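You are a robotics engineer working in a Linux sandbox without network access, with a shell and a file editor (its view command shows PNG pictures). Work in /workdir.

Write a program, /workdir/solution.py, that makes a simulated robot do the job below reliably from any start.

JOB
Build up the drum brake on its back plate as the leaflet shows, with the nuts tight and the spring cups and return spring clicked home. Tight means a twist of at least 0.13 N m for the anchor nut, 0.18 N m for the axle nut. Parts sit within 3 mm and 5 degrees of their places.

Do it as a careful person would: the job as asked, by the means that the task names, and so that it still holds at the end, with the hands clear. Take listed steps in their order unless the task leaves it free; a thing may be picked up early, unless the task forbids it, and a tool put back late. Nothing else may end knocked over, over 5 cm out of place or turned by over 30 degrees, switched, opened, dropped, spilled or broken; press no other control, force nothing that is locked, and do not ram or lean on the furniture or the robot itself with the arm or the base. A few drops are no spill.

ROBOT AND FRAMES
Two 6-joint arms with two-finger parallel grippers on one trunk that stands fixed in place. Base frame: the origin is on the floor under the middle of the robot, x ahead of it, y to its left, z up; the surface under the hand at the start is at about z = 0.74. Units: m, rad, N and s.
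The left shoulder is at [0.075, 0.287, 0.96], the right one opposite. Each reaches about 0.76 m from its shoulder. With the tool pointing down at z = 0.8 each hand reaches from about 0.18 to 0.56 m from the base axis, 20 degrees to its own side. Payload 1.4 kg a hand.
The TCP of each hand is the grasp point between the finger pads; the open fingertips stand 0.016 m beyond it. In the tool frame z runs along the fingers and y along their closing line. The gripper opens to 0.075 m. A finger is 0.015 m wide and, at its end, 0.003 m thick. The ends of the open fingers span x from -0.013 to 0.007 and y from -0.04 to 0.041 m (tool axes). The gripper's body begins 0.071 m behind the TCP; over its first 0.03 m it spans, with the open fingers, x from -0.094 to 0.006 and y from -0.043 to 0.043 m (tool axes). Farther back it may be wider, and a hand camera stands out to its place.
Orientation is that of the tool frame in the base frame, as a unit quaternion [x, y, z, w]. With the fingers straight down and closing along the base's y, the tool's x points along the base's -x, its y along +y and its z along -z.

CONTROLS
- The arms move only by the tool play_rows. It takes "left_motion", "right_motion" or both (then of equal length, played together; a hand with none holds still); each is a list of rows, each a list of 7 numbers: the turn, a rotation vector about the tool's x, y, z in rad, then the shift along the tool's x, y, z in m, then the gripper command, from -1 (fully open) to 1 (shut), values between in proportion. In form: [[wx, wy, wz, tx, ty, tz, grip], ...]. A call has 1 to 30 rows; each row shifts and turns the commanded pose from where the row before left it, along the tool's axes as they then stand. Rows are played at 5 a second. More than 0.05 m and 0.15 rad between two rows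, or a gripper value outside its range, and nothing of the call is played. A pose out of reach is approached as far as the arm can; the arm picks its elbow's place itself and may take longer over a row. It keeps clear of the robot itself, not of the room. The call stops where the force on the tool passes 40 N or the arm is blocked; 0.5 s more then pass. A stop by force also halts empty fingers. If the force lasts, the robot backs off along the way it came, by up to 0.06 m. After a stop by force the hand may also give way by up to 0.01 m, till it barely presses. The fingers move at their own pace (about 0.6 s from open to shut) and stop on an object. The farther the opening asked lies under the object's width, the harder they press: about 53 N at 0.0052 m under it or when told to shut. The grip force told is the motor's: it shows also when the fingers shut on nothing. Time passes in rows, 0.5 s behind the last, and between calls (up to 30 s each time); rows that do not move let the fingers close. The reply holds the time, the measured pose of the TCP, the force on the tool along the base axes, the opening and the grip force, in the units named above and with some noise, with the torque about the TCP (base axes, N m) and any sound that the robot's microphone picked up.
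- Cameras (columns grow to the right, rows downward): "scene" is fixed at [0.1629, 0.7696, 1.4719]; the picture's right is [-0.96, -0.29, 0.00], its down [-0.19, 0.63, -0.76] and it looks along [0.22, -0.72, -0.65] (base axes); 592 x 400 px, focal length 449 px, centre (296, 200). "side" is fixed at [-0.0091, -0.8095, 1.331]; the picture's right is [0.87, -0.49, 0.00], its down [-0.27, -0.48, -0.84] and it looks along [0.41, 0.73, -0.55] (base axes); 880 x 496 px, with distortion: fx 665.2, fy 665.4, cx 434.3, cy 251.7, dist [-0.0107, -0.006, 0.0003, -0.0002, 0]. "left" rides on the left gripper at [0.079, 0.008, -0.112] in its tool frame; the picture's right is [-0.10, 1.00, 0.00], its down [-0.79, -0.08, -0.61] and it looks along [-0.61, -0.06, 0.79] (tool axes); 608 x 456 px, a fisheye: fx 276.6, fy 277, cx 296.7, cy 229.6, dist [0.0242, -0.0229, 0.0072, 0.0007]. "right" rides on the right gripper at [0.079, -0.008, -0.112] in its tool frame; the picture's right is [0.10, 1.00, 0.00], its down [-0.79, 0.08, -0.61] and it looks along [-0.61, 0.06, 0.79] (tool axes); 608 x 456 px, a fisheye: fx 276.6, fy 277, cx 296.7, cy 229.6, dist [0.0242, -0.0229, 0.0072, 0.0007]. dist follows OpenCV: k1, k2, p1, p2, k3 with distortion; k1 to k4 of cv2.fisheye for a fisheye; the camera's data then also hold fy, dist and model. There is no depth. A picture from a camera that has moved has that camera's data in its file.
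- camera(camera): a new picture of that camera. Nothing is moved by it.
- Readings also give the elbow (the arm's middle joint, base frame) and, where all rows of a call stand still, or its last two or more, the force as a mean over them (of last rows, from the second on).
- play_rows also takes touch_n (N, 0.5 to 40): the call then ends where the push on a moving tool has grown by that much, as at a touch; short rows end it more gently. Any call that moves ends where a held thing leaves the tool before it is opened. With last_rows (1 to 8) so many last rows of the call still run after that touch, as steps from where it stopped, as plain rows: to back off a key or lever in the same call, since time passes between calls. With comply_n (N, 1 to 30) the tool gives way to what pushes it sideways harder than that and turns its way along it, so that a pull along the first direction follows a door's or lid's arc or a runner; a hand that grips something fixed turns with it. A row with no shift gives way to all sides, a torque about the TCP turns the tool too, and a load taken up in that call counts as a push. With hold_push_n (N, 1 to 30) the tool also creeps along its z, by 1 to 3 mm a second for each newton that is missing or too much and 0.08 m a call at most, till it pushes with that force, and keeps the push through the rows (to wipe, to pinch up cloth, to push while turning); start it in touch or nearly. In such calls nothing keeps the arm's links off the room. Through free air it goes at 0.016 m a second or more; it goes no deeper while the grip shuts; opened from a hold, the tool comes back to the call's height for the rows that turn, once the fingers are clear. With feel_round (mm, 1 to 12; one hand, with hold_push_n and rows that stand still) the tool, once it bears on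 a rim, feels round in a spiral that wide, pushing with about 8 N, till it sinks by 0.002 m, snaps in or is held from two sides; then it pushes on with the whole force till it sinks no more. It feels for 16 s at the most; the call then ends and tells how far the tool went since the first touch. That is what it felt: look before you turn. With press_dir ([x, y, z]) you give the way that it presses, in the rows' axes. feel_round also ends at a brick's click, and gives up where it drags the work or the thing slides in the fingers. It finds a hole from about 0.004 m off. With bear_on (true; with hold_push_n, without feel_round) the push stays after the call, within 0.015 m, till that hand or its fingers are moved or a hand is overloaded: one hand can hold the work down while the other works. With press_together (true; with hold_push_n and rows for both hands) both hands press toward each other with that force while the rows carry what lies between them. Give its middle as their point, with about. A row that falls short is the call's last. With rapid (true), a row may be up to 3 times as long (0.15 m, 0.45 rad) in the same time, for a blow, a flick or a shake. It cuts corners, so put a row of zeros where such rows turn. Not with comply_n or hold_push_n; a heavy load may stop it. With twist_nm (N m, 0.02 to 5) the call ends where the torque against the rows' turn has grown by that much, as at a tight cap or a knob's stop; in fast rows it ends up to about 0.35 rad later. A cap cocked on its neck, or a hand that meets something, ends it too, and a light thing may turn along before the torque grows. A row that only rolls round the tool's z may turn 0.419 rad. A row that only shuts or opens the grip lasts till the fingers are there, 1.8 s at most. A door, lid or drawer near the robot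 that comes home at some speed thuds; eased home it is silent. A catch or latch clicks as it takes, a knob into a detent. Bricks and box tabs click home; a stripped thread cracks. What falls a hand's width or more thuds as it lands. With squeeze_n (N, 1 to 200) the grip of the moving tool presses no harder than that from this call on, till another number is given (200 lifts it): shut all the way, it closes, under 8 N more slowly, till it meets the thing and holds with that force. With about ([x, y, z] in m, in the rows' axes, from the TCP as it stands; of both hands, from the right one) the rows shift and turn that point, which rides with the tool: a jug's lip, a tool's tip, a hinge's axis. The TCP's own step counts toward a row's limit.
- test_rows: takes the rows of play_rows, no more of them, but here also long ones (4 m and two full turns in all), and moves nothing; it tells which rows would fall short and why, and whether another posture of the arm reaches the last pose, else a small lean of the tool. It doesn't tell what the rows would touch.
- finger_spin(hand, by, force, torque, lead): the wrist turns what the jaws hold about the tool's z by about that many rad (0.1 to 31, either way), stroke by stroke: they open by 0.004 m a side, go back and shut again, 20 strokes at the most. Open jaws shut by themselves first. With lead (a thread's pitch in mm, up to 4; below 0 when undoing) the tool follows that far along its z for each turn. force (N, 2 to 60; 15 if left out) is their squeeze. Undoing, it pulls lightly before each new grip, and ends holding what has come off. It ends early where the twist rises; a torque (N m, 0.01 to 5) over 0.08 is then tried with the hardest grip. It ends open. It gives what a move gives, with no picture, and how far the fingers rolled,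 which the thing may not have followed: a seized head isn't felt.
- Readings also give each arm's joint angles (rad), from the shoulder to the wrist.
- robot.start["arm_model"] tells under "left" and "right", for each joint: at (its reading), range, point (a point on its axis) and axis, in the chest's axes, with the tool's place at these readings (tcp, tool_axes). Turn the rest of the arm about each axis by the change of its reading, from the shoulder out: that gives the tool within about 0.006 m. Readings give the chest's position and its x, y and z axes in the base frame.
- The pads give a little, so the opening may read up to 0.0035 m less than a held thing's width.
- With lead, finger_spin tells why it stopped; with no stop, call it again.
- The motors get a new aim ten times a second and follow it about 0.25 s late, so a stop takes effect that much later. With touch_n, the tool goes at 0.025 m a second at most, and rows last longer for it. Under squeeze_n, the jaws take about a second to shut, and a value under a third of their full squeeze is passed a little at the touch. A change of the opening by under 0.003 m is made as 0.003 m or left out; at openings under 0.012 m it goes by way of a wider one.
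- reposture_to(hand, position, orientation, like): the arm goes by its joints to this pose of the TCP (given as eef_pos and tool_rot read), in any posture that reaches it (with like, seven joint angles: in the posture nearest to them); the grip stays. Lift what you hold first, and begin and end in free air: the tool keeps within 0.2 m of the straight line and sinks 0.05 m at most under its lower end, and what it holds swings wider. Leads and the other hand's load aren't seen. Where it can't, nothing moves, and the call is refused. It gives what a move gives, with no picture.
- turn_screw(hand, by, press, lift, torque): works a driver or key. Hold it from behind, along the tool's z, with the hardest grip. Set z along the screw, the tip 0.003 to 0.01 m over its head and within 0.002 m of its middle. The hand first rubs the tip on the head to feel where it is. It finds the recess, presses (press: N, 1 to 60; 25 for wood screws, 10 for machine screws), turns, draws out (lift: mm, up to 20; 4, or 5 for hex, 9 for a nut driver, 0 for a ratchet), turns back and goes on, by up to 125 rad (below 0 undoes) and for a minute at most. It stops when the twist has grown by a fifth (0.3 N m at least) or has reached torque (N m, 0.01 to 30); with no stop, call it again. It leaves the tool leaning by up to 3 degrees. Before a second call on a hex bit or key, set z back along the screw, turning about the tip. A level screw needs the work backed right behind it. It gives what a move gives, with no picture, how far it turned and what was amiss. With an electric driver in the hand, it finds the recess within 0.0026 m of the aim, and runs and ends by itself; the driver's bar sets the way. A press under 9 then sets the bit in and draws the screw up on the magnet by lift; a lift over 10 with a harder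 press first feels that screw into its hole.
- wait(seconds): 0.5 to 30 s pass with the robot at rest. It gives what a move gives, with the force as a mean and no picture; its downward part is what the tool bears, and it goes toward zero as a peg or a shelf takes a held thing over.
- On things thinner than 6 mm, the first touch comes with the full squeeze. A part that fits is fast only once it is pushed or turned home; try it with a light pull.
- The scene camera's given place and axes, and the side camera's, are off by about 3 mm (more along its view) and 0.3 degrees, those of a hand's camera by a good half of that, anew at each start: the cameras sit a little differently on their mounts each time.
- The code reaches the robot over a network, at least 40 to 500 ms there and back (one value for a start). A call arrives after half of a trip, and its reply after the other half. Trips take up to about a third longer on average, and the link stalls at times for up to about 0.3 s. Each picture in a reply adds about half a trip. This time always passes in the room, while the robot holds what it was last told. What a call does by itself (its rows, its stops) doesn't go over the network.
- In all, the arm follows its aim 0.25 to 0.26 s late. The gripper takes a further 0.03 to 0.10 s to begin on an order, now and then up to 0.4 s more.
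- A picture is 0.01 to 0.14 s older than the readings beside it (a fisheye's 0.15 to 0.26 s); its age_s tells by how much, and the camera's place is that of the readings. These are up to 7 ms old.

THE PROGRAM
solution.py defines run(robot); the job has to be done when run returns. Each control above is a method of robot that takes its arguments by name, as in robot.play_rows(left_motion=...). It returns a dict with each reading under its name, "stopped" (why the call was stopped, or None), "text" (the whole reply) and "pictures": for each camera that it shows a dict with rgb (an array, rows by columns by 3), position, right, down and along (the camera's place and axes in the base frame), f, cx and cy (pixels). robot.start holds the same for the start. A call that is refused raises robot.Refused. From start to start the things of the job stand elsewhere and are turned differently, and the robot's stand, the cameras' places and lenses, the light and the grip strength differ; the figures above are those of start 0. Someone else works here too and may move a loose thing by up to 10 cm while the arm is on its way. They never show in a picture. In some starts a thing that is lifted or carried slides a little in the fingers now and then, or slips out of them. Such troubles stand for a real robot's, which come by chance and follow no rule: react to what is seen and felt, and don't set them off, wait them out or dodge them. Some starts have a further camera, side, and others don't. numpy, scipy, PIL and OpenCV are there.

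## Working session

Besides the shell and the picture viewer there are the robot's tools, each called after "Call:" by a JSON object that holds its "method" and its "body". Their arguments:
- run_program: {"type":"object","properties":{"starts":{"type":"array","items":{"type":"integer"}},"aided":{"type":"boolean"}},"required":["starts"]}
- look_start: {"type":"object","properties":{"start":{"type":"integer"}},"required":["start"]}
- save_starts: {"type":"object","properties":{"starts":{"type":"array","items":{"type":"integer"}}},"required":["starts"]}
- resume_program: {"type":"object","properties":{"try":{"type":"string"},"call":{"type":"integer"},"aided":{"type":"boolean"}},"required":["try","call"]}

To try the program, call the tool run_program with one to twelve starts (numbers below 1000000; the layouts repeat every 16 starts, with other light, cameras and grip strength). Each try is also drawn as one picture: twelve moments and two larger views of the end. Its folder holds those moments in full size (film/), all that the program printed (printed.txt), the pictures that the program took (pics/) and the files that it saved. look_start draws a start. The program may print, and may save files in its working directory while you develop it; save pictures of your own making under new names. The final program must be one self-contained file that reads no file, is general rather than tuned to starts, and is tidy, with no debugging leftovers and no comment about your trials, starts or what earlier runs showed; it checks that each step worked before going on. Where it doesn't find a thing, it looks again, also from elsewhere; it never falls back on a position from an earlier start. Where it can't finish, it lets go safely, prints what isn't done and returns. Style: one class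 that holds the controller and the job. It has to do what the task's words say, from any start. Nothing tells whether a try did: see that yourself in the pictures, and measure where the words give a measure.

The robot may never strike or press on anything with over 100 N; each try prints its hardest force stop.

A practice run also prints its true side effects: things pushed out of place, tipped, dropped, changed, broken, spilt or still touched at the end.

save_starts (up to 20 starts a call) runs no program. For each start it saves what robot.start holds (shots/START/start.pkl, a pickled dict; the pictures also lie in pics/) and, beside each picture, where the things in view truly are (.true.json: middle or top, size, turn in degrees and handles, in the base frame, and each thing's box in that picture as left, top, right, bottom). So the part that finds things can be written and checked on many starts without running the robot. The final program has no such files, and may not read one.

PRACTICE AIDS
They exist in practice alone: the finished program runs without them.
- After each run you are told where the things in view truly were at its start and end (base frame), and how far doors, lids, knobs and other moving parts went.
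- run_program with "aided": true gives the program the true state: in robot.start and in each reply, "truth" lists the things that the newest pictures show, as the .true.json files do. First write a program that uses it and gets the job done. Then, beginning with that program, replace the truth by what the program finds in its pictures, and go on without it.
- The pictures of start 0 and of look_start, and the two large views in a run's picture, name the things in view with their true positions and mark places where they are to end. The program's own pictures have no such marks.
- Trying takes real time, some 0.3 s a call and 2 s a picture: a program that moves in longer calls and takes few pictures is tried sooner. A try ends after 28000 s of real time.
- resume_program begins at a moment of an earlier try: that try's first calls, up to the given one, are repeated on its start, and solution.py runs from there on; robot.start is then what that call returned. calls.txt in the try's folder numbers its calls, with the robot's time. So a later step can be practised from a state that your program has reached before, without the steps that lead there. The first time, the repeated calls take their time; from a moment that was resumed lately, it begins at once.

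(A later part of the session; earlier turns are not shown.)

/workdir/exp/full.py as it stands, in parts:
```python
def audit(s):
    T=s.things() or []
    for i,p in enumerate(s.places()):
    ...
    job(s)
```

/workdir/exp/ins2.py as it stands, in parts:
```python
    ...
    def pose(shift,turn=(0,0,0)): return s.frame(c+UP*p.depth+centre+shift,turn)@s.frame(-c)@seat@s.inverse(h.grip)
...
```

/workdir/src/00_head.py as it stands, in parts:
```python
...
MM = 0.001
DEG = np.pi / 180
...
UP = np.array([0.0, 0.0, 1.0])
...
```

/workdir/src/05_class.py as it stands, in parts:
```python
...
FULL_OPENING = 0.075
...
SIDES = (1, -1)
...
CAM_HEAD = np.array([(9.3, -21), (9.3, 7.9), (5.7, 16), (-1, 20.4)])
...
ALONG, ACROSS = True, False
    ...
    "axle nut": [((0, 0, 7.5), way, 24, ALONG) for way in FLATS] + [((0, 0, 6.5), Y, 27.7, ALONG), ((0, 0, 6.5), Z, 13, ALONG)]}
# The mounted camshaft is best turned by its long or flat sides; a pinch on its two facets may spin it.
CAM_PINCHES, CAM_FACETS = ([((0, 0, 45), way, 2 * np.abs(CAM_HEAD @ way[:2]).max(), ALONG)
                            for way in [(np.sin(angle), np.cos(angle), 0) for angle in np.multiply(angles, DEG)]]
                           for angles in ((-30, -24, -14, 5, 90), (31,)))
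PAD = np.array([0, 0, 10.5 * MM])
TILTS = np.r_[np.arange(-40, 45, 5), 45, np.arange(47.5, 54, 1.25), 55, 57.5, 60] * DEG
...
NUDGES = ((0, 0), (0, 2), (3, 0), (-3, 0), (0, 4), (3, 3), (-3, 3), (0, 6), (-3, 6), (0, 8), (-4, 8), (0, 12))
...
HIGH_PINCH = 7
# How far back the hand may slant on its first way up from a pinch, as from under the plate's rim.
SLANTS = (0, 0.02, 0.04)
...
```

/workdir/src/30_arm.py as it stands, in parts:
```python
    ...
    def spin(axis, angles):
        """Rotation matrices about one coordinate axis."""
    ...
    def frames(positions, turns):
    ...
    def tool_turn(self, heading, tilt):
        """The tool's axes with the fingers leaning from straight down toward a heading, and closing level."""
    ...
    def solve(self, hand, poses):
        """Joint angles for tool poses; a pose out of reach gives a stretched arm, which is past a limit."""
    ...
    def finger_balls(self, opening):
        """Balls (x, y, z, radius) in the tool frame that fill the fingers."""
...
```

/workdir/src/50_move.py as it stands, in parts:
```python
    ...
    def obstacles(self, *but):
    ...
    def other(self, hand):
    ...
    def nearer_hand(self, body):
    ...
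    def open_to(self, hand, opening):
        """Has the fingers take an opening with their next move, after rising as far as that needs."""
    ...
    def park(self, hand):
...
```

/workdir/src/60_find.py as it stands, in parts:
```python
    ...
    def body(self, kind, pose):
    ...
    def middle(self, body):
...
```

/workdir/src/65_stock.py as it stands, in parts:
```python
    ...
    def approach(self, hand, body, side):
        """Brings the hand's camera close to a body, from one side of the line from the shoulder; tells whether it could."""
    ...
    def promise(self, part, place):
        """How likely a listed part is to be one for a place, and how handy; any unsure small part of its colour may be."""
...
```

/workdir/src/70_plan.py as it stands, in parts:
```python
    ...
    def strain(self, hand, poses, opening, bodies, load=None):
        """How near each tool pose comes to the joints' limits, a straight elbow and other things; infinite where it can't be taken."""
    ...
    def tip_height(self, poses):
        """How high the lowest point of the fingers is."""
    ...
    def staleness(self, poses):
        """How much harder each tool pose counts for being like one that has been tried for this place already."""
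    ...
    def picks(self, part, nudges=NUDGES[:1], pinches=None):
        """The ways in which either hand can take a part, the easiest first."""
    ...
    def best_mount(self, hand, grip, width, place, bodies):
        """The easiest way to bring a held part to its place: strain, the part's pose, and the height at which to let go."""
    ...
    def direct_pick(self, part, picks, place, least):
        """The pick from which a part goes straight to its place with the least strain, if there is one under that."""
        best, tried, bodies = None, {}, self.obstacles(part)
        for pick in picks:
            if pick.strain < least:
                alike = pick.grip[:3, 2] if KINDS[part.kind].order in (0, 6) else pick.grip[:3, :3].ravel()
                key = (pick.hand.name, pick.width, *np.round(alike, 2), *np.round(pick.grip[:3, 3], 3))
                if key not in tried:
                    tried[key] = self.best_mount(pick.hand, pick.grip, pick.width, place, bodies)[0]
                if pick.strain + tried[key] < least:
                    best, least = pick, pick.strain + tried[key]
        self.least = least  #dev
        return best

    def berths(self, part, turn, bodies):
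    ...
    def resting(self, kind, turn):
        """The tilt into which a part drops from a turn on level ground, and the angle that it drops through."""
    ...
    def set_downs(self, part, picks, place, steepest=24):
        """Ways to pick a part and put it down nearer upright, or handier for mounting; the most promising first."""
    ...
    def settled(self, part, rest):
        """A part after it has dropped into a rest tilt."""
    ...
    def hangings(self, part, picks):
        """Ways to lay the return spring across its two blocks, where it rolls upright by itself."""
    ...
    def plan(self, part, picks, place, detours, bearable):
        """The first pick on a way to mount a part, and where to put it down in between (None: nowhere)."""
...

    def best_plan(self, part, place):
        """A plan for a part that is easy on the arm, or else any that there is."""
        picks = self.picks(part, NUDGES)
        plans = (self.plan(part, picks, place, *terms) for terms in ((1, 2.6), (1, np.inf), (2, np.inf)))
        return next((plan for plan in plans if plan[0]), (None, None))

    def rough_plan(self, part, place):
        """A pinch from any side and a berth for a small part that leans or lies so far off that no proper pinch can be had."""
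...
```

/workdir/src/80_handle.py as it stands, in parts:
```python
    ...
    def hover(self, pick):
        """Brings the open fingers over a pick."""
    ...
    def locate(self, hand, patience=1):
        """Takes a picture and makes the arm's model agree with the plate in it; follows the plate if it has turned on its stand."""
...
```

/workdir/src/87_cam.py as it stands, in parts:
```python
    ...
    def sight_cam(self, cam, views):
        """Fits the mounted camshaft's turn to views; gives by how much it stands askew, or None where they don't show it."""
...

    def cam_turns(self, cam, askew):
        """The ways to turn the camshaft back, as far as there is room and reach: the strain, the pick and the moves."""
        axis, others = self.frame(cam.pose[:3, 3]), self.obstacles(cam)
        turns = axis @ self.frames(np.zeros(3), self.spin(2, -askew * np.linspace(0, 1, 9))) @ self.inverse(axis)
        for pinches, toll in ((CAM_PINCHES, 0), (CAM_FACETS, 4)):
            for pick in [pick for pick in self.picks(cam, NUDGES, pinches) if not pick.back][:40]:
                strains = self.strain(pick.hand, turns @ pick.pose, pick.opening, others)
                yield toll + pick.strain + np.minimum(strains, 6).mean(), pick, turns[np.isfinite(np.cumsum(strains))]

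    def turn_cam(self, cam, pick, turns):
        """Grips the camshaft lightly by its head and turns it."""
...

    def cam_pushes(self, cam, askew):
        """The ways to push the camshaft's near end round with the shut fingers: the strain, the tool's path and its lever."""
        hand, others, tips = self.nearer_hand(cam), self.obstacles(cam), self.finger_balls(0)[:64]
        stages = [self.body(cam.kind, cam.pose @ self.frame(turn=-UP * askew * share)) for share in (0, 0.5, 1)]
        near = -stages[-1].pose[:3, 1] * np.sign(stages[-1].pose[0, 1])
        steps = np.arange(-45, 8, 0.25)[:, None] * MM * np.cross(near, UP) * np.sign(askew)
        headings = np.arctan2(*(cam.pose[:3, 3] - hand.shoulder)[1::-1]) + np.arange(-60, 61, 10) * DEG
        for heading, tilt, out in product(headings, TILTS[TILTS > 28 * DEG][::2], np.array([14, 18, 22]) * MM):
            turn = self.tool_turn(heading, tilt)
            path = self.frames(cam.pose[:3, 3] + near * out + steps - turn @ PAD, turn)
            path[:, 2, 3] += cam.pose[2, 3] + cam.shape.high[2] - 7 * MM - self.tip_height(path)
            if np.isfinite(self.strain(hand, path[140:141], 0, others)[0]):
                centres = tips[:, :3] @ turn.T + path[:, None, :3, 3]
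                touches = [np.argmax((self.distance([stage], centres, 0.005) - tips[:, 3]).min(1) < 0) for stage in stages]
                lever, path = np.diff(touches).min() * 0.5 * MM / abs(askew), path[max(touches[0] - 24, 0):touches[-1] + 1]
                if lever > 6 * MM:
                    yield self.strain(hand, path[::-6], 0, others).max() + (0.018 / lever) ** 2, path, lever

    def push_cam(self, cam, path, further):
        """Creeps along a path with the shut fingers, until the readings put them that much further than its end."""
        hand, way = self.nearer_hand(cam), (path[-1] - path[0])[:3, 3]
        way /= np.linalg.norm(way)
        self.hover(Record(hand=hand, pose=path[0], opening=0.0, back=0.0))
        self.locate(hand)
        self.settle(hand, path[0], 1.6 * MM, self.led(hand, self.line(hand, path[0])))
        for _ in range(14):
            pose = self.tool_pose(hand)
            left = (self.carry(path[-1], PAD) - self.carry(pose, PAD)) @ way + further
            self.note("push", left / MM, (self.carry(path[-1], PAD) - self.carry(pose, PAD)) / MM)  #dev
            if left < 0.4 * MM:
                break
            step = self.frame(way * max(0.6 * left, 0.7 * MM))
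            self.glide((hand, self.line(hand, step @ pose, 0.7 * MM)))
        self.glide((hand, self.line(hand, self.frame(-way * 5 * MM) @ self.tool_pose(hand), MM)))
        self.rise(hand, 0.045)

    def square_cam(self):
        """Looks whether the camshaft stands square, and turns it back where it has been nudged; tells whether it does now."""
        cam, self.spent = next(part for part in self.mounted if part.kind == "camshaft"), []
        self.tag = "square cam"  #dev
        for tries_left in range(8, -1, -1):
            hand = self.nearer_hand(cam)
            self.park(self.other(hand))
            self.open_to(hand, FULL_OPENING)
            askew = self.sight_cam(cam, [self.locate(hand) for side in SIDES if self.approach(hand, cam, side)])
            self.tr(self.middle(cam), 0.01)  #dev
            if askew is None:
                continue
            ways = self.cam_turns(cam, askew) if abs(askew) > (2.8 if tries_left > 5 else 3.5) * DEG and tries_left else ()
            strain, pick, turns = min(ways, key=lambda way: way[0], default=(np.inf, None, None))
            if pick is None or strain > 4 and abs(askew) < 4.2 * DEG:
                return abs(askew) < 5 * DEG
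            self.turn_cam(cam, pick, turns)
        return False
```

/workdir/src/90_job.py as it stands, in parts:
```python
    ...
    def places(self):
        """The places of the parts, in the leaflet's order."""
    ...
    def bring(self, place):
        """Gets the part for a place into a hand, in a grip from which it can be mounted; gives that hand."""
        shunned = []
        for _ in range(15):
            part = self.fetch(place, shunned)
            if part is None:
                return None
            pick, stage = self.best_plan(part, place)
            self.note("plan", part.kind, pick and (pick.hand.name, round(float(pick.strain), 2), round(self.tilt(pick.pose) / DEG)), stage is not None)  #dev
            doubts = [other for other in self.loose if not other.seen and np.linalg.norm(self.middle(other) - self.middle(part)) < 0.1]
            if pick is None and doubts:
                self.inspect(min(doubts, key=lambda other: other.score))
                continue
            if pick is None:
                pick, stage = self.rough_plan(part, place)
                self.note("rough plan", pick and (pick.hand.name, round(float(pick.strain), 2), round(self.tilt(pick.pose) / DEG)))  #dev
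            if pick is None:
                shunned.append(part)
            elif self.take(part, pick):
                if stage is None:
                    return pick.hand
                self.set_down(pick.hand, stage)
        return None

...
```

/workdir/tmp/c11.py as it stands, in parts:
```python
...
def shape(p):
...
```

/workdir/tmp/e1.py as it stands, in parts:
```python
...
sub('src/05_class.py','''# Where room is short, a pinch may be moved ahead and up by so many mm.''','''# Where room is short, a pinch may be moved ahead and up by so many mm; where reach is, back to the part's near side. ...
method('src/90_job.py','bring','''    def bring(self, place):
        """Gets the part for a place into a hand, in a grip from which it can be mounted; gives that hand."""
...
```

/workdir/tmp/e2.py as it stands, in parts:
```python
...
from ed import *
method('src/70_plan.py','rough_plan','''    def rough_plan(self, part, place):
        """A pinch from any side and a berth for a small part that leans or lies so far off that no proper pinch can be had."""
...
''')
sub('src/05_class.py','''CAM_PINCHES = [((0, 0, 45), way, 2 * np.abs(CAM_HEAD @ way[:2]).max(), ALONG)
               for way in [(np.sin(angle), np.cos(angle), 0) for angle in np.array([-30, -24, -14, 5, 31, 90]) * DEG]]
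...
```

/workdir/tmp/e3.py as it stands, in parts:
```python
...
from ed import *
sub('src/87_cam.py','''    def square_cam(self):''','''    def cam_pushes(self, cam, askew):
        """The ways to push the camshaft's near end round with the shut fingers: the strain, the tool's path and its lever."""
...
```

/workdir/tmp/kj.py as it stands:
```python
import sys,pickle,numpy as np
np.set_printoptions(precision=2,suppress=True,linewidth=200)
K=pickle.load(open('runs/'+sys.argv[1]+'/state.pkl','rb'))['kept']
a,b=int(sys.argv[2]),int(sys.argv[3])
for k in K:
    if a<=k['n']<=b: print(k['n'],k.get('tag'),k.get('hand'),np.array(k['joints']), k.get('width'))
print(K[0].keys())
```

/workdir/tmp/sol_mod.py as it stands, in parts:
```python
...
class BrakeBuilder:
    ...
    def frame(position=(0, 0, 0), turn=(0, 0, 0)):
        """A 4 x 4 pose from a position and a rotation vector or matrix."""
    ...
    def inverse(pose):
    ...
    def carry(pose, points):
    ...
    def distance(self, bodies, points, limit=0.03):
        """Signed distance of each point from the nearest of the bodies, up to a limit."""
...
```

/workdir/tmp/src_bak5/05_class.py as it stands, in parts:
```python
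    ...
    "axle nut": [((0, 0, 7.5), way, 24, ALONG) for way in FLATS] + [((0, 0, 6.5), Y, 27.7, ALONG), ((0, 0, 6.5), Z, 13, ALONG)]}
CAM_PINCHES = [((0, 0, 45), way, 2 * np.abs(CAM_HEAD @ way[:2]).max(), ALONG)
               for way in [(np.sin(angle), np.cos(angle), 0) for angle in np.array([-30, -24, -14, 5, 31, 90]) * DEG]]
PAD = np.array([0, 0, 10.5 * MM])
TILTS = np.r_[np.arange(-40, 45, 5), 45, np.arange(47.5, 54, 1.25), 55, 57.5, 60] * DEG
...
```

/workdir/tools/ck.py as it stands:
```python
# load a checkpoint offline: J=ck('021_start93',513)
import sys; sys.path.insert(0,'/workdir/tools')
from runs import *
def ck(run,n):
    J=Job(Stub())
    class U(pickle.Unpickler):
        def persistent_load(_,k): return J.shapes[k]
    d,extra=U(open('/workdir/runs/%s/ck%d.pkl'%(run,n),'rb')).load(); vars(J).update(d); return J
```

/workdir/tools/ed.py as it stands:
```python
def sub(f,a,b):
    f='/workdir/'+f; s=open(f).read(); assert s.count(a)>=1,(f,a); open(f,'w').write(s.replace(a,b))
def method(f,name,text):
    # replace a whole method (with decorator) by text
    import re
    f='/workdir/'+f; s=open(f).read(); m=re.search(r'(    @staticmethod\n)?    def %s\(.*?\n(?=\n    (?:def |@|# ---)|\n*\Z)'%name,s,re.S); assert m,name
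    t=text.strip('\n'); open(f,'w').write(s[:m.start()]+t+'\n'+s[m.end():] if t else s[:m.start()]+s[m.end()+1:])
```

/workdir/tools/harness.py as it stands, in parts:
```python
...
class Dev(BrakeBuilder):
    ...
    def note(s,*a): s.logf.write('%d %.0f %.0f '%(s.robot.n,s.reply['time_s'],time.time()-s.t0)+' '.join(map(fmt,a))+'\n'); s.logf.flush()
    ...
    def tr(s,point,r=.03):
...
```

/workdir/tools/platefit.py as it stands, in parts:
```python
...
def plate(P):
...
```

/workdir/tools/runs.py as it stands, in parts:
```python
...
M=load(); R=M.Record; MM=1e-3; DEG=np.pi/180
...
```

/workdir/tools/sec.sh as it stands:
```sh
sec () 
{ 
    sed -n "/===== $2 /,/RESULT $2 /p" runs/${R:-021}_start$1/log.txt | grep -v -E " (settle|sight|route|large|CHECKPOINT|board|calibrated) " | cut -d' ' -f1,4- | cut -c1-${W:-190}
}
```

```bash
cd /workdir; export OMP_NUM_THREADS=1 OPENBLAS_NUM_THREADS=1; cat > tmp/e4.py <<'E'
import sys; sys.path.insert(0,'/workdir/tools')
from ed import *
sub('src/05_class.py','''# The mounted camshaft is best turned by its long or flat sides; a pinch on its two facets may spin it.
CAM_PINCHES, CAM_FACETS = ([((0, 0, 45), way, 2 * np.abs(CAM_HEAD @ way[:2]).max(), ALONG)
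                            for way in [(np.sin(angle), np.cos(angle), 0) for angle in np.multiply(angles, DEG)]]
                           for angles in ((-30, -24, -14, 5, 90), (31,)))
''','''CAM_PINCHES = [((0, 0, 45), way, 2 * np.abs(CAM_HEAD @ way[:2]).max(), ALONG)
               for way in [(np.sin(angle), np.cos(angle), 0) for angle in np.array([-30, -24, -14, 5, 90]) * DEG]]
''')
method('src/87_cam.py','cam_turns','''    def cam_turns(self, cam, askew):
        """The ways to pinch the camshaft and turn it back, as far as there is room and reach."""
        axis, others = self.frame(cam.pose[:3, 3]), self.obstacles(cam)
        turns = axis @ self.frames(np.zeros(3), self.spin(2, -askew * np.linspace(0, 1, 9))) @ self.inverse(axis)
        for pick in [pick for pick in self.picks(cam, NUDGES, CAM_PINCHES) if not pick.back][:40]:
            strains = self.strain(pick.hand, turns @ pick.pose, pick.opening, others)
            yield Record(strain=pick.strain + np.minimum(strains, 6).mean(), pick=pick, turns=turns[np.isfinite(np.cumsum(strains))])
''')
method('src/87_cam.py','cam_pushes','''    def cam_pushes(self, cam, askew):
        """The ways to push the camshaft's near end round with the shut fingers; those that forgive a bad aim strain less."""
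        hand, others, tips = self.nearer_hand(cam), self.obstacles(cam), self.finger_balls(0)[:64]
        stages = [self.body(cam.kind, cam.pose @ self.frame(turn=-UP * askew * share)) for share in (0, 0.5, 1)]
        near = -stages[-1].pose[:3, 1] * np.sign(stages[-1].pose[0, 1])
        steps = np.arange(-45, 8, 0.25)[:, None] * MM * np.cross(near, UP) * np.sign(askew)
        stages += [self.body(cam.kind, self.frame(near * miss * MM) @ stages[-1].pose) for miss in (-2, 2)]
        headings = np.arctan2(*(cam.pose[:3, 3] - hand.shoulder)[1::-1]) + np.arange(-60, 61, 6) * DEG
        for heading, tilt, out in product(headings, TILTS[TILTS > 28 * DEG], np.array([13, 16, 19, 22]) * MM):
            turn = self.tool_turn(heading, tilt)
            path = self.frames(cam.pose[:3, 3] + near * out + steps - turn @ PAD, turn)
            path[:, 2, 3] += cam.pose[2, 3] + cam.shape.high[2] - 7 * MM - self.tip_height(path)
            if np.isfinite(self.strain(hand, path[140:141], 0, others)[0]):
                centres = tips[:, :3] @ turn.T + path[:, None, :3, 3]
                touches = np.array([np.argmax((self.distance([stage], centres, 0.005) - tips[:, 3]).min(1) < 0) for stage in stages])
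                lever, slope = np.diff(touches[:3]).min() * 0.5 * MM / abs(askew), np.abs(touches[3:] - touches[2]).max() / 8
                if lever > 6 * MM:
                    path = path[max(touches[0] - 24, 0):touches[2] + 1]
                    doubt = min((0.018 / lever) ** 2 * (1 + slope ** 2), 12) + self.staleness(path[0]) / 4
                    yield Record(strain=3 + self.strain(hand, path[::-6], 0, others).max() + doubt / 2, pick=None, path=path, lever=lever)
''')
sub('src/87_cam.py','''        self.hover(Record(hand=hand, pose=path[0], opening=0.0, back=0.0))
''','''        self.note("push cam", self.heading(path[0]) / DEG, self.tilt(path[0]) / DEG, further / MM, (self.carry(path[-1], PAD) - cam.pose[:3, 3]) / MM)  #dev
        self.hover(Record(hand=hand, pose=path[0], opening=0.0, back=0.0))
''')
method('src/87_cam.py','square_cam','''    def look_at_cam(self, cam):
        """By how much the mounted camshaft stands askew, as seen from two sides; None where that can't be seen."""
        hand = self.nearer_hand(cam)
        self.park(self.other(hand))
        self.open_to(hand, FULL_OPENING)
        askew = self.sight_cam(cam, [self.locate(hand) for side in SIDES if self.approach(hand, cam, side)])
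        self.tr(self.middle(cam), 0.01)  #dev
        return askew

    def square_cam(self):
        """Looks whether the camshaft stands square, and turns it back where it has been nudged; tells whether it does now."""
        cam, self.spent = next(part for part in self.mounted if part.kind == "camshaft"), []
        self.tag = "square cam"  #dev
        further, pushed, askew = dict.fromkeys(SIDES, -0.5 * MM), None, None
        for tries_left in range(9, -1, -1):
            askew = self.look_at_cam(cam)
            if askew is None:
                continue
            if pushed:
                further[pushed.side] += np.clip(0.7 * pushed.side * askew * pushed.lever, -2 * MM, 2 * MM)
            due = tries_left and abs(askew) > (2.8 if tries_left > 6 else 3.5) * DEG
            ways = chain(self.cam_turns(cam, askew), self.cam_pushes(cam, askew)) if due else ()
            way = min(ways, key=lambda way: way.strain, default=Record(strain=np.inf))
            if way.strain > (3.5 if abs(askew) < 4.2 * DEG else 99):
                break
            pushed = None if way.pick else Record(side=np.sign(askew), lever=way.lever)
            if pushed:
                self.push_cam(cam, way.path, further[pushed.side])
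            else:
                self.turn_cam(cam, way.pick, way.turns)
        return askew is not None and abs(askew) < 5 * DEG
''')
E
python tmp/e4.py; python tools/build.py exp/full.py; cat > tmp/q12.py <<'E'
import sys,time; sys.path.insert(0,'/workdir/tools')
from ck import *
np.set_printoptions(precision=1,suppress=True,linewidth=200)
for run,n in (('026_start100',1382),('026_start106',490)):
    J=ck(run,n); J.spent=[]; cam=[b for b in J.mounted if b.kind=='camshaft'][0]; print(run,n)
    for a in (-30,-20,-12,-5,5,12,30):
        cam.pose=J.frame(cam.pose[:3,3],M.UP*(J.heading(J.plate.pose)+(90+a)*DEG)); t=time.time()
        W=[w for w in J.cam_pushes(cam,a*DEG) if np.isfinite(w.strain)]; T=min([w.strain for w in J.cam_turns(cam,a*DEG)],default=99)
        if not W: print('  ',a,'-',T); continue
        w=min(W,key=lambda w:w.strain); s,path,lever=w.strain,w.path,w.lever
        print('  ',a,len(W),'strain %.1f (pinch %.1f) lever %.1f head %.0f tilt %.0f'%(s,T,lever/MM,J.heading(path[0])/DEG,J.tilt(path[0])/DEG),(J.carry(path[0],M.PAD)-cam.pose[:3,3])/MM,(J.carry(path[-1],M.PAD)-cam.pose[:3,3])/MM,'elbow %.2f'%J.solve(J.nearer_hand(cam),path[-1])[2],'%.1fs'%(time.time()-t),flush=True)
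E
python tmp/q12.py; grep -n "class Record" -A8 src/00_head.py; cat src/00_head.py; cat tools/build.py
```

```text
2810 lines
026_start100 1382
   -30 1 strain 11.7 (pinch 5.9) lever 9.5 head 74 tilt 60 [-21.9  21.3  50.2] [-22.    8.3  50.2] elbow 0.55 4.4s
   -20 5 strain 10.2 (pinch 6.2) lever 15.8 head 68 tilt 58 [-21.9  17.8  50.2] [-22.    5.1  50.2] elbow 0.77 4.2s
   -12 9 strain 9.5 (pinch 99.0) lever 16.7 head 62 tilt 49 [-22.   12.8  50.3] [-22.    2.8  50.3] elbow 0.60 3.8s
   -5 14 strain 6.4 (pinch 99.0) lever 22.9 head 62 tilt 54 [-22.   11.3  50.3] [-22.    3.1  50.3] elbow 0.84 3.6s
   5 122 strain 3.7 (pinch 99.0) lever 17.2 head 50 tilt 45 [-22.1 -23.7  50.4] [-22.  -16.2  50.4] elbow 0.80 5.7s
   12 116 strain 3.6 (pinch 99.0) lever 19.1 head 50 tilt 45 [-22.1 -26.2  50.4] [-22.  -16.2  50.4] elbow 0.80 5.9s
   30 61 strain 4.4 (pinch 99.0) lever 14.3 head 68 tilt 58 [-22.1 -44.9  50.2] [-22.  -15.7  50.2] elbow 0.80 5.6s
026_start106 490
   -30 77 strain 6.1 (pinch 3.6) lever 9.5 head 15 tilt 35 [-19.   19.8  50.2] [-19.    8.8  50.2] elbow 0.93 8.1s
   -20 87 strain 5.8 (pinch 2.6) lever 10.0 head 15 tilt 35 [-19.   18.3  50.2] [-19.    8.8  50.2] elbow 0.93 7.6s
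   -12 100 strain 5.2 (pinch 2.8) lever 11.9 head 81 tilt 60 [-16.   24.8  50.2] [-16.   16.3  50.2] elbow 0.82 7.7s
   -5 82 strain 5.2 (pinch 2.6) lever 11.5 head 21 tilt 30 [-22.   13.8  50.1] [-22.    6.5  50.1] elbow 0.69 7.5s
   5 252 strain 3.7 (pinch 3.0) lever 17.2 head 51 tilt 35 [-22.  -24.7  50.2] [-22.  -17.   50.2] elbow 0.90 10.2s
   12 242 strain 3.6 (pinch 3.6) lever 19.1 head 51 tilt 35 [-22.  -27.2  50.2] [-22.  -17.   50.2] elbow 0.90 10.1s
   30 137 strain 4.0 (pinch 7.8) lever 16.2 head 75 tilt 48 [-22.  -45.   50.4] [-22.  -15.2  50.4] elbow 0.84 9.5s
"""Builds up the drum brake on its back plate with two soft arms and their hand cameras."""
import re
from itertools import chain, islice, product
from types import SimpleNamespace as Record

import cv2
import numpy as np
from scipy.spatial.transform import Rotation

MM = 0.001
DEG = np.pi / 180
HANDS = ("left", "right")
SIDE = {"left": -1, "right": 1}
UP = np.array([0.0, 0.0, 1.0])
DOWN = np.diag([-1.0, 1.0, -1.0])

import sys,re; sys.path.insert(0,'/workdir/tools')
from dev import source
s=source()
if len(sys.argv)>1: s+=open('/workdir/tools/harness.py').read()+open(sys.argv[1]).read()
else: s=''.join(l for l in s.splitlines(True) if not l.rstrip().endswith('#dev'))
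compile(s,'solution.py','exec'); open('/workdir/solution.py','w').write(s); print(len(s.splitlines()),'lines')
```

```bash
cd /workdir; export OMP_NUM_THREADS=1 OPENBLAS_NUM_THREADS=1; cat > tmp/e5.py <<'E'
import sys; sys.path.insert(0,'/workdir/tools')
from ed import *
sub('src/87_cam.py','''        stages += [self.body(cam.kind, self.frame(near * miss * MM) @ stages[-1].pose) for miss in (-2, 2)]
''','''        stages += [self.body(cam.kind, self.frame(near * miss * MM) @ stages[k].pose) for k, miss in ((2, -2), (2, 2), (0, -2))]
''')
sub('src/87_cam.py','''np.abs(touches[3:] - touches[2]).max() / 8
                if lever > 6 * MM:''','''np.abs(touches[3:5] - touches[2]).max() / 8
                if lever > 6 * MM and touches.all():''')
sub('src/87_cam.py','''min((0.018 / lever) ** 2 * (1 + slope ** 2), 12)''','''(0.018 / lever) ** 2 * (1 + slope ** 2)''')
E
python tmp/e5.py; python tools/build.py exp/full.py; python tmp/q12.py; cat tools/harness.py
```

```text
2810 lines
026_start100 1382
   -30 1 strain 61.2 (pinch 5.9) lever 9.5 head 74 tilt 60 [-21.9  21.3  50.2] [-22.    8.3  50.2] elbow 0.55 4.1s
   -20 5 strain 12.4 (pinch 6.2) lever 15.8 head 68 tilt 60 [-21.9  17.8  50.2] [-22.    5.1  50.2] elbow 0.86 4.0s
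   -12 9 strain 9.5 (pinch 99.0) lever 16.7 head 62 tilt 49 [-22.   12.8  50.3] [-22.    2.8  50.3] elbow 0.60 3.6s
   -5 14 strain 6.4 (pinch 99.0) lever 22.9 head 62 tilt 54 [-22.   11.3  50.3] [-22.    3.1  50.3] elbow 0.84 3.5s
   5 122 strain 3.7 (pinch 99.0) lever 17.2 head 50 tilt 45 [-22.1 -23.7  50.4] [-22.  -16.2  50.4] elbow 0.80 5.3s
   12 115 strain 3.6 (pinch 99.0) lever 19.1 head 50 tilt 45 [-22.1 -26.2  50.4] [-22.  -16.2  50.4] elbow 0.80 5.4s
   30 58 strain 4.6 (pinch 99.0) lever 16.2 head 56 tilt 52 [-16.1 -30.5  50.3] [-16.  -15.7  50.3] elbow 0.91 5.2s
026_start106 490
   -30 77 strain 6.1 (pinch 3.6) lever 9.5 head 15 tilt 35 [-19.   19.8  50.2] [-19.    8.8  50.2] elbow 0.93 7.1s
   -20 87 strain 5.8 (pinch 2.6) lever 10.0 head 15 tilt 35 [-19.   18.3  50.2] [-19.    8.8  50.2] elbow 0.93 6.6s
   -12 100 strain 5.2 (pinch 2.8) lever 11.9 head 81 tilt 60 [-16.   24.8  50.2] [-16.   16.3  50.2] elbow 0.82 6.6s
   -5 82 strain 5.2 (pinch 2.6) lever 11.5 head 21 tilt 30 [-22.   13.8  50.1] [-22.    6.5  50.1] elbow 0.69 6.3s
   5 252 strain 3.7 (pinch 3.0) lever 17.2 head 51 tilt 35 [-22.  -24.7  50.2] [-22.  -17.   50.2] elbow 0.90 10.0s
   12 231 strain 3.6 (pinch 3.6) lever 19.1 head 51 tilt 35 [-22.  -27.2  50.2] [-22.  -17.   50.2] elbow 0.90 10.1s
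   30 113 strain 4.5 (pinch 7.8) lever 15.3 head 81 tilt 60 [-16.  -30.5  50.2] [-16.  -15.7  50.2] elbow 0.83 10.2s


# ---------------------------------------------------------------- development harness
import pickle, time, os, sys, traceback
cv2.setNumThreads(1)
def fmt(a):
    if isinstance(a,(float,np.floating)): return '%.3g'%a if abs(a)<100 else '%.0f'%a
    if isinstance(a,np.ndarray): return '['+' '.join('%.4g'%round(x,4) if np.abs(a).max()<1 and a.size!=6 else '%.2f'%x for x in a.ravel())+']'
    return str(a)
class Proxy:
    def __init__(s,r,job,first=0): s.r=r; s.n=first; s.job=job; s.start=r.start; s.Refused=r.Refused; s.truth=r.start.get('truth'); s.txt=open('replies.txt','w')
    def __getattr__(s,k):
        def f(**kw):
            out=getattr(s.r,k)(**kw); s.n+=1; s.truth=out.get('truth') or s.truth
            if k!='camera':
                s.txt.write('#%d %s %s\n%s\n'%(s.n,k,{a:(len(b) if isinstance(b,list) and len(b)!=3 else b) for a,b in kw.items()},'\n'.join(l for l in out['text'].split('\n') if not l.startswith(('left_','right_','chest','truth'))))); s.txt.flush()
            return out
        return f
class Dev(BrakeBuilder):
    def __init__(s,robot):
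        s.logf=open('log.txt','w'); s.t0=time.time(); s.kept=[]; BrakeBuilder.__init__(s,Proxy(robot,s))
    def note(s,*a): s.logf.write('%d %.0f %.0f '%(s.robot.n,s.reply['time_s'],time.time()-s.t0)+' '.join(map(fmt,a))+'\n'); s.logf.flush()
    def keep(s,v):
        v.n=s.robot.n; h=v.hand
        s.kept.append(dict(n=v.n,hand=h.name,joints=v.joints,lag=v.lag,width=v.width,pose=v.pose.copy(),tag=getattr(s,'tag',None),held=h.held and h.held.kind,grip=h.grip,grasp=h.grasp,local=h.local,truth=s.robot.truth,mounted=[(b.kind,b.pose.copy()) for b in s.mounted],loose=[(b.kind,b.pose.copy(),b.seen) for b in s.loose]))
    def dump(s):
        pickle.dump(dict(kept=s.kept,boards=[(b.kind,b.pose) for b in s.boards],plate=s.plate.pose,hands={h.name:(h.model,h.mount) for h in s.hands},sightings=[{**vars(x),'hand':x.hand.name} for x in s.sightings]),open('state.pkl','wb'))
    def checkpoint(s,**extra):
        for p in s.loose+s.mounted+[h.held for h in s.hands if h.held]: p.__dict__.pop('views',None)
        class P(pickle.Pickler):
            def persistent_id(_,o): return next((k for k,v in s.shapes.items() if v is o),None) if isinstance(o,Record) else None
        P(open('ck%d.pkl'%s.robot.n,'wb')).dump(({k:v for k,v in vars(s).items() if k not in('robot','shapes','logf','t0','kept','reply','odd')},extra)); s.note('CHECKPOINT',s.robot.n,getattr(s,'tag',''))
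    def restore(s,run,n):
        class U(pickle.Unpickler):
            def persistent_load(_,k): return s.shapes[k]
        d,extra=U(open('/workdir/runs/%s/ck%d.pkl'%(run,n),'rb')).load(); vars(s).update(d); s.robot.n=n; s.take_reply(s.robot.start); return extra
    def tr(s,point,r=.03):
        T=[t for t in (s.things() or []) if np.linalg.norm(np.array(t['centre'])-point)<r] if s.robot.truth else []
        for t in T: s.note('  TRUE',t['name'],(np.array(t['centre'])-point)/MM,t.get('tilt'),t.get('yaw'))
    def things(s):
        t=s.robot.truth; return t['things'] if isinstance(t,dict) else t
def run(robot):
    job=Dev(robot)
    try: experiment(job)
    except Exception: job.note(traceback.format_exc()); print(traceback.format_exc()[-150:])
    job.note('end',job.reply['time_s'],time.process_time()); job.dump()
def LAYOUT(s):
    import re
    m=re.search(r'start(\d+)',os.getcwd())
    if m: return int(m.group(1))%16
    d=[np.linalg.norm([np.subtract(pickle.load(open('/workdir/shots/%d/start.pkl'%i,'rb'))[k],s.robot.start[k]) for k in('left_eef_pos','right_eef_pos')]) for i in range(16)]
    return int(np.argmin(d))
```

```bash
cd /workdir; . tools/sec.sh; F='stock|located|wiggled|spring \[|held|offset|touched|swept|TRUE|resight|cam |turn cam|centred'; for a in "100 13" "110 7" "106 6" "109 15" "104 3"; do echo "#### $a"; R=026 W=105 sec $a | grep -v -E "^[0-9]+ +($F)" | head -42; done
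```

```text
#### 100 13
1017 ===== 13 cup
1021 inspected cup [0.4512 -0.1589 0.7446] 1.71e-06 0.645 cup/0:0.64 cup/180:0.47 cup/180:0.47
1021 plan cup ('left', 0.59, 35) False
1032 shut left 18.8 17.7 55.1
1042 pecked [-0.757 0.7491 -0.6704]
1047 pecked [0.44 -0.02 -1.03]
1048 press 7 [-0.02 0.41 3.32] False
1049 press 20 [-0.50 -0.70 4.12] False
1050 press 3 [-0.29 0.08 5.45] False
1056 pecked [0.67 0.80 -1.30]
1057 press 7 [-0.53 -0.05 3.50] False
1058 press 20 [-0.09 0.16 4.29] False
1059 press 3 [0.17 0.16 5.62] False
1066 pecked [0.0835 0.418 -0.9307]
1072 pecked [-0.04 0.03 -1.06]
1073 press 7 [-3.29 -0.06 3.72] False
1074 press 20 [-2.79 0.49 4.54] False
1075 press 3 [-2.15 0.59 5.91] False
1079 pecked [0.61 0.88 -1.34]
1080 press 7 [-0.59 0.23 3.45] False
1081 press 20 [-0.72 -1.01 4.30] False
1082 press 3 [-0.46 -1.11 5.63] False
1089 pecked [0.01 -0.15 -1.25]
1090 press 7 [0.04 1.24 3.53] False
1091 press 20 [0.71 2.24 4.36] False
1092 press 3 [0.58 2.99 5.44] False
1099 pecked [1.01 0.03 -1.13]
1100 press 7 [-0.95 -2.71 3.50] False
1101 press 20 [-0.81 -2.34 4.01] False
1102 press 3 [-0.59 -2.92 5.01] False
1104 PUT False
1117 inspected cup [0.5111 0.2456 0.7575] 0 0.59 cup/0:0.58 cup/180:0.43 cup/180:0.43
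1117 plan cup ('left', 0.68, 45) False
1122 shut left 18.8 17.5 54.9
1123 stopped stopped in row 10 (left hand): the held thing left the tool; the commanded pose is now the m
1123 LOST cup 0
1127 inspected cup [0.5116 0.2443 0.7576] 0 0.603 cup/0:0.60 cup/180:0.48 cup/180:0.48
1127 plan cup ('left', 0.71, 45) False
1134 shut left 18.8 17.7 55.3
1150 pecked [-0.79 0.31 -1.45]
1151 press 7 [-2.04 -0.75 3.09] False
1152 press 20 [-1.87 -1.48 4.09] False
#### 110 7
518 ===== 7 roller
523 inspected roller [0.6631 0.1739 0.7605] 0 0.569 roller/0:0.56 cup/0:0.25 cup/0:0.24
523 plan roller ('left', 1.69, 51) False
533 shut left 20.7 19.5 53.5
548 pecked [-0.03 -3.31 4.06]
549 lowered [0.60 -2.53 15.56] 8
556 pecked [4.77 -2.76 -1.82]
557 lowered [7.16 -1.32 10.51] 8
560 stopped stopped in row 11 (left hand): the force on the tool passed its limit at 40 N (the readings a
561 pecked [11.38 3.78 9.17]
562 lowered [11.94 6.28 12.36] 8
565 stopped stopped in row 4 (left hand): the force on the tool passed its limit at 40 N (the readings ar
566 pecked [10.72 0.18 16.70]
567 lowered [12.36 -2.55 21.83] 8
574 pecked [8.12 3.73 16.79]
575 lowered [3.22 2.28 23.72] 8
582 stopped stopped in row 18 (left hand): the arm was blocked (hand on something outside); the commanded
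582 pecked [12.15 6.04 22.00]
583 lowered [17.11 2.41 23.34] 8
590 pecked [4.98 4.00 14.92]
591 lowered [5.00 4.56 26.34] 8
598 stopped stopped in row 18 (left hand): the arm was blocked (hand on something outside); the commanded
598 pecked [12.64 10.88 20.23]
599 lowered [17.83 1.29 21.61] 8
600 PUT False
616 inspected roller [0.4068 -0.1943 0.7493] 0 0.697 roller/0:0.70 roller/90:0.25 cup/90:0.24
616 plan roller ('right', 1.41, 45) False
623 shut right 20.7 19.7 53.3
637 lowered [-0.42 -1.30 0.50] 4
642 PUT True
646 check roller [0.2221 0.0173 -0.053 -0.0586 -0.0536] [-4.32 -5.03 0.19] [-0.0078 -0.0302 0.0002]
657 shut right 33.9 33 15.6
676 shut left 45.9 45.6 10.7
685 SQUARE True
685 RESULT 7 roller True 506
#### 106 6
315 ===== 6 roller
319 inspected roller [0.5167 -0.2691 0.7608] 1.21e-06 0.534 roller/0:0.53 roller/90:0.25 cup/180:0.24
319 plan roller ('right', 1.38, 45) False
326 shut right 20.7 19.5 58.2
339 lowered [-2.31 -2.35 1.48] 2
344 PUT True
348 check roller [0.1618 0.2123 -0.0038 -0.0064 -0.0287] [-0.52 0.03 -1.12] [0.0049 0.0116 0.0001]
363 shut right 33.9 32.8 16.1
381 shut right 33.9 33 15.5
398 shut right 33.9 32.8 11.8
419 shut left 45.9 45.6 17
428 SQUARE True
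428 RESULT 6 roller True 327
#### 109 15
1288 ===== 15 return spring
1293 inspected return spring [0.4188 0.2539 0.7666] 0.864 0.518 
1293 plan return spring ('right', 0.57, 49) False
1301 shut right 12.8 11.7 55.8
1304 stopped stopped in row 6 (right hand): the held thing left the tool; the commanded pose is now the m
1304 LOST return spring 0
1304 PUT False
1306 NOT SEATED
1311 inspected return spring [0.424 0.225 0.7682] 25.3 0.531 
1311 plan return spring ('left', 0.08, 5) False
1319 shut left 12.8 12.1 56.2
1346 pecked [3.82 -2.87 3.48]
1371 pecked [-1.39 2.72 -1.08]
1372 press 7 [-5.24 3.87 7.37] False
1373 press 3 [-5.02 4.13 8.90] False
1377 pecked [0.36 0.19 -6.07]
1378 press 7 [1.42 1.31 0.61] False
1379 press 20 [1.36 0.13 1.35] False
1380 HEARD snap
1380 stopped stopped in row 12 (left hand): the arm was blocked; the commanded pose is now the measured o
1380 press 24 [-10.17 5.61 -15.72] True
1381 press 3 [1.02 1.48 3.48] True
1381 PUT True
1384 check return spring [0.3407 0.3796 0.3038 0.0338] [0.4304 0.3026 -0.073] [0.0064 0.0095 -0.3751]
1400 shut right 33.9 33.1 15.8
1417 shut left 45.9 45.6 9.6
1426 SQUARE True
1426 RESULT 15 return spring True 438
#### 104 3
214 ===== 3 left shoe
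218 inspected left shoe [0.5632 0.2643 0.7697] 0 0.519 left shoe/1:0.47 right shoe/0:0.39 right shoe/1:0.
218 plan left shoe ('left', 0.0, 15) False
223 shut left 7.5 8.5 50.8
242 lowered [-2.75 0.18 1.21] 13
248 lowered [-1.26 -1.58 2.73] 0
248 PUT True
250 stirred [-2.03 -0.12 0.80]
254 check left shoe [0.4702 0.5112 0.4488 0.4513 0.1886 0.067 0.0719 0.0287] [1.48 -1.21 5.34] [-2.77 1.0
258 check left shoe [0.422 0.4599 0.3986 0.3671 0.0946 0.0767 0.0194 -0.0074] [2.13 -1.47 5.04] [-3.18 0.
258 NOT SEATED
258 plan left shoe ('right', 0.29, 45) False
267 shut right 7.5 8.7 50.9
270 stopped stopped in row 19 (right hand): the arm was blocked; the commanded pose is now the measured o
283 lowered [0.32 -1.88 4.34] 13
286 stopped stopped in row 7 (right hand): the arm was blocked; the commanded pose is now the measured on
289 lowered [-1.91 1.28 -1.81] 0
289 PUT True
291 stirred [-2.10 2.14 -2.44]
294 stopped stopped in row 11 (right hand): the arm was blocked; the commanded pose is now the measured o
295 check left shoe [0.3453 0.3852 0.0293 -0.0216 -0.0287 -0.0425 -0.0618 -0.065] [-0.5566 -0.4903 0.7488
295 RESULT 3 left shoe True 239
```

```bash
cd /workdir; for s in 96 97 100 101 102 103 105 106 109 110; do echo "$s: $(sed -n '/===== 13 /,/RESULT 15 /p' runs/026_start$s/log.txt | grep -E ' press (7|2.) |RESULT' | sed 's/.*RESULT.*/||/; s/^[0-9 ]*press \([0-9]*\) \[[^ ]* [^ ]* \([^ ]*\)\] \(.\).*/\1:\2\3/' | tr '\n' ' ')"; done; . tools/sec.sh;  R=026 W=120 sec 110 7 | grep -E "held|offset|located|touched" | head -12; python tmp/kj.py 026_start110 533 560 | cut -c1-90; PX=300 python tmp/z.py 026_start110 45 82 -22 30 541 545 552 559
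```

```text
96: 7:0.55F 20:-0.32T || 7:2.33F 20:1.47T || 7:3.41F 20:1.51T || 
97: 7:-0.38F 20:-1.43T || 7:3.31F 20:2.08T || 7:2.04F 20:1.13T || 
100: 7:3.32F 20:4.12F 7:3.50F 20:4.29F 7:3.72F 20:4.54F 7:3.45F 20:4.30F 7:3.53F 20:4.36F 7:3.50F 20:4.01F 7:3.09F 20:4.09F 7:-1.94F 20:-2.33T || 7:3.36F 20:3.87F 24:3.87F 28:1.95F 7:4.31F 7:3.82F 20:4.65F 7:-1.84F 20:-2.44T || 7:5.68F 20:5.03F 24:3.01F 28:1.55F 7:2.20F 20:2.88F 24:2.40F 28:-0.16F 7:4.11F 20:5.22F 24:2.75F 28:4.23F 7:0.80F 20:0.68T || 
101: 7:1.38F 20:1.15T || 7:0.51F 20:-0.50T || 7:1.39F 20:0.2184T || 
102: 7:-0.18F 20:-0.72T || 7:0.32F 20:-0.10T || 7:2.23F 20:1.53T || 
103: 7:4.77F 7:4.89F 7:4.49F 7:-0.97F 20:-1.69T || 7:-0.22F 20:-1.10T || 7:0.93F 20:0.6738T || 
105: 7:0.2358F 20:-0.24T || || 7:0.37F 20:-0.03T || 
106: 7:0.016F 20:-0.562T || 7:-0.268F 20:-0.6908T || 7:3.06F 20:3.57F 24:1.94F 28:0.383F 7:2.78F 20:1.83T || 
109: 7:0.6545F 20:-0.32T || 7:0.16F 20:-0.5486T || 7:7.37F 7:0.61F 20:1.35F 24:-15.72T || 
110: 7:-1.03F 20:-1.46T || 7:1.12F 20:-0.09T || 7:5.71F 20:0.94T || 
535 held roller [0.24 0.21 0.15 0.14 0.09 0.08] [0.86 0.02 0.28 -0.05 2.27 0.07]
541 located 0.289 [0.03 1.01 0.53]
541 held roller [0.18 0.20 0.07 0.08 0.02 0.04] [0.57 0.05 0.28 -0.05 3.65 0.07]
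541 offset [-2.39 1.30 12.72]
546 located 0.299 [-0.4021 -0.5295 -0.2002]
546 held roller [0.34 0.13 0.14 0.18 0.04 0.09] [-0.21 0.06 1.27 -0.02 3.84 0.03]
546 offset [3.21 1.15 14.36]
551 located 0.303 [2.26 0.31 -0.07]
551 held roller [0.25 0.17 0.09 0.10 -0.01 0.05] [0.34 0.07 0.40 -0.02 3.67 0.02]
559 located 0.306 [0.53 -2.67 -0.17]
559 held roller [0.25 0.20 0.09 0.15 0.06 0.29] [-0.10 0.33 0.57 -0.25 -2.86 0.47]
564 located 0.25 [1.01 -0.89 -0.91]
535 mount roller left [ 0.19  0.85  1.54 -0.21  1.48  0.01] 0.0195
541 mount roller left [0.62 1.14 0.78 0.24 1.63 0.12] 0.0195
546 mount roller left [0.62 1.12 0.82 0.17 1.64 0.13] 0.0195
551 mount roller left [0.62 1.15 0.81 0.16 1.64 0.12] 0.0195
559 mount roller left [0.62 1.19 0.74 0.19 1.64 0.11] 0.0195
dict_keys(['n', 'hand', 'joints', 'lag', 'width', 'pose', 'tag', 'held', 'grip', 'grasp', 
```

View /workdir/tmp/m.png

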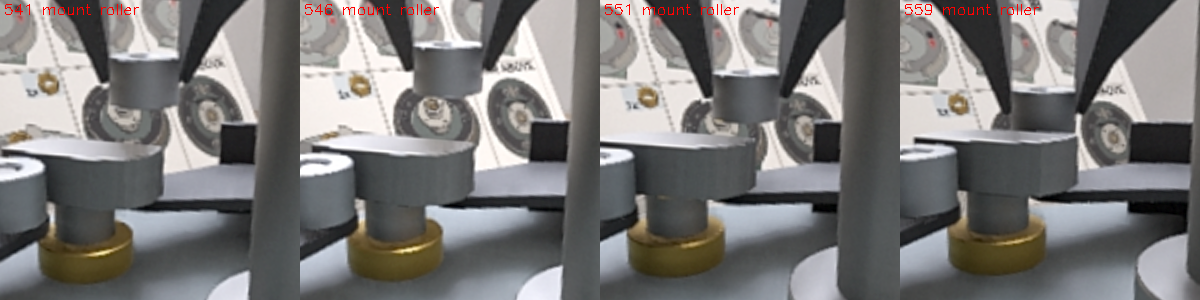

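```bash
cd /workdir; export OMP_NUM_THREADS=1 OPENBLAS_NUM_THREADS=1; cat > tmp/e6.py <<'E'
import sys; sys.path.insert(0,'/workdir/tools')
from ed import *
sub('src/70_plan.py','''        """The pick from which a part goes straight to its place with the least strain, if there is one under that."""''',
'''        """The least strain with which a part goes straight to its place, and the pick for it, if there is one under that."""''')
sub('src/70_plan.py','''        self.least = least  #dev
        return best
''','''        return least, best
''')
method('src/70_plan.py','plan','''    def plan(self, part, picks, place, detours, least=np.inf):
        """An easy way to mount a part, or the easiest: its strain, the first pick, and where to put the part down in between."""
        (least, pick), seat, loose = self.direct_pick(part, picks, place, least), None, self.loose
        if detours and least > EASY_STRAIN:
            moves = self.set_downs(part, picks, place)
            if part.kind == "return spring":
                moves = chain(self.hangings(part, picks), (move for move in moves if move[2].pose[2, 2] < 0.9))
            for first, berth, result in islice(moves, 12 // detours):
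                self.loose = [body for body in loose if body is not part]
                strain, onward, _ = self.plan(result, self.picks(result), place, detours - 1, least - DETOUR_STRAIN)
                self.loose = loose
                if onward:
                    least, pick, seat = strain + DETOUR_STRAIN * 0.6, first, berth
                if least < EASY_STRAIN or onward and detours > 1:
                    break
        return least, pick, seat
''')
method('src/70_plan.py','best_plan','''    def best_plan(self, part, place):
        """The first pick on the way to mount a part, and where to put it down in between (None: nowhere)."""
        picks = self.picks(part, NUDGES)
        plans = (self.plan(part, picks, place, detours) for detours in (1, 2))
        self.least, *plan = next((plan for plan in plans if plan[1]), (np.inf, None, None))
        return plan
''')
sub('src/05_class.py','''# How far back the hand may slant''','''# Under this strain a plan is good enough; a regrasp has to save that much.
EASY_STRAIN = 2.6
DETOUR_STRAIN = 1.0
# How far back the hand may slant''')
sub('src/90_job.py','''stage is not None)  #dev''','''stage is not None, self.least)  #dev''')
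E
python tmp/e6.py; python tools/build.py exp/full.py; cat > tmp/q13.py <<'E'
import sys,time,glob,re; sys.path.insert(0,'/workdir/tools')
from ck import *
np.set_printoptions(precision=2,suppress=True,linewidth=200)
for s in sys.argv[2:]:
    run='026_start'+s; cks=sorted(int(re.findall(r'ck(\d+)',f)[0]) for f in glob.glob('runs/%s/ck*.pkl'%run))
    for i in map(int,sys.argv[1].split(',')):
        if i>=len(cks): continue
        J=ck(run,cks[i]); J.spent=[]; p=list(J.places())[i]; J.site=p
        c=[b for b in J.loose if b.kind==p.kind]
        if not c: continue
        part=max(c,key=lambda b:J.promise(b,p)); t=time.time(); out='%s %d %s %s:'%(s,i,p.kind,J.middle(part)[:2])
        for hop in range(4):
            d=J.direct_pick(part,J.picks(part,M.NUDGES),p,np.inf)[0]
            k,seat=J.best_plan(part,p)
            if k is None: out+=' none'; break
            out+=' [%s t%.0f w%.0f direct %.1f plan %.1f]'%(k.hand.name[0],J.tilt(k.pose)/DEG,k.width/MM,d,J.least)
            if seat is None:
                st,S,drop=J.best_mount(k.hand,k.grip,k.width,p,J.obstacles(part)); out+=' drop %.0f elbow %.2f'%(drop/MM,J.solve(k.hand,S@J.inverse(k.grip))[2]); break
            J.loose=[b for b in J.loose if b is not part]; part=J.settled(J.body(part.kind,seat),J.resting(part.kind,seat[:3,:3])[0]); J.loose.append(part)
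        print(out,'%.0fs'%(time.time()-t),flush=True)
E
(python tmp/q13.py 5,6,7 100 106 110 108 > tmp/a.txt 2>&1 &  python tmp/q13.py 5,6,7 109 104 105 101 103 > tmp/b.txt 2>&1; wait); cat tmp/a.txt tmp/b.txt
```

```text
2813 lines
100 5 camshaft [0.43 0.21]: [r t49 w19 direct 1.7 plan 1.7] drop 12 elbow 0.76 1s
100 6 roller [ 0.56 -0.27]: [r t49 w21 direct 3.6 plan 3.6] drop 8 elbow 0.78 23s
100 7 roller [0.68 0.13]: [l t40 w21 direct inf plan 3.5] [r t58 w21 direct 2.9 plan 2.9] drop 4 elbow 0.75 47s
106 5 camshaft [0.67 0.12]: [l t45 w41 direct inf plan 0.9] [r t40 w19 direct 0.3 plan 0.3] drop 2 elbow 0.93 3s
106 6 roller [ 0.52 -0.27]: [r t45 w21 direct 2.3 plan 2.3] drop 2 elbow 0.74 5s
106 7 roller [0.63 0.35]: [l t40 w21 direct inf plan 1.9] [r t52 w21 direct 1.1 plan 1.1] drop 0 elbow 0.77 8s
110 5 camshaft [0.48 0.39]: [l t10 w19 direct inf plan 1.2] [r t40 w19 direct 0.6 plan 0.6] drop 2 elbow 0.84 5s
110 6 roller [ 0.49 -0.26]: [l t54 w21 direct 2.5 plan 2.5] drop 4 elbow 0.87 7s
110 7 roller [0.66 0.17]: [l t30 w21 direct 5.0 plan 2.9] [r t45 w21 direct 2.3 plan 2.3] drop 4 elbow 0.78 36s
108 5 camshaft [0.52 0.22]: [l t40 w19 direct 0.4 plan 0.4] drop 2 elbow 0.91 2s
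108 6 roller [ 0.56 -0.35]: [r t20 w21 direct 0.6 plan 0.6] drop 2 elbow 0.81 3s
109 5 camshaft [0.48 0.28]: [l t10 w19 direct inf plan 1.7] [r t45 w19 direct 1.1 plan 1.1] drop 10 elbow 0.80 5s
109 6 roller [ 0.67 -0.26]: [r t45 w21 direct 3.2 plan 3.2] drop 6 elbow 0.80 25s
109 7 roller [0.74 0.3 ]: [l t51 w21 direct inf plan 3.0] [r t49 w21 direct 2.4 plan 2.4] drop 4 elbow 0.84 31s
104 5 camshaft [0.58 0.12]: [r t60 w41 direct 1.7 plan 1.7] drop 0 elbow 1.37 2s
104 6 roller [0.44 0.34]: [l t52 w21 direct 1.3 plan 1.3] drop 0 elbow 0.75 7s
105 5 camshaft [0.58 0.46]: [l t30 w19 direct 1.7 plan 1.7] drop 8 elbow 0.75 1s
105 6 roller [0.56 0.28]: [l t35 w21 direct 0.9 plan 0.9] drop 0 elbow 0.83 4s
105 7 roller [ 0.63 -0.11]: [r t30 w14 direct inf plan 3.2] [l t-35 w21 direct 2.6 plan 2.6] drop 6 elbow 0.80 34s
101 5 camshaft [0.5  0.07]: [l t49 w19 direct 2.6 plan 2.6] drop 12 elbow 0.70 2s
101 6 roller [0.59 0.13]: [l t52 w21 direct 1.0 plan 1.0] drop 0 elbow 0.94 3s
101 7 roller [ 0.69 -0.33]: [r t45 w21 direct 1.8 plan 1.8] drop 0 elbow 1.03 1s
103 5 camshaft [ 0.34 -0.05]: [r t40 w41 direct 0.5 plan 0.5] drop 0 elbow 0.73 2s
103 6 roller [0.63 0.13]: [l t52 w21 direct 1.4 plan 1.4] drop 0 elbow 0.83 2s
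103 7 roller [ 0.33 -0.27]: [r t30 w21 direct 2.5 plan 2.5] drop 0 elbow 0.76 4s
```

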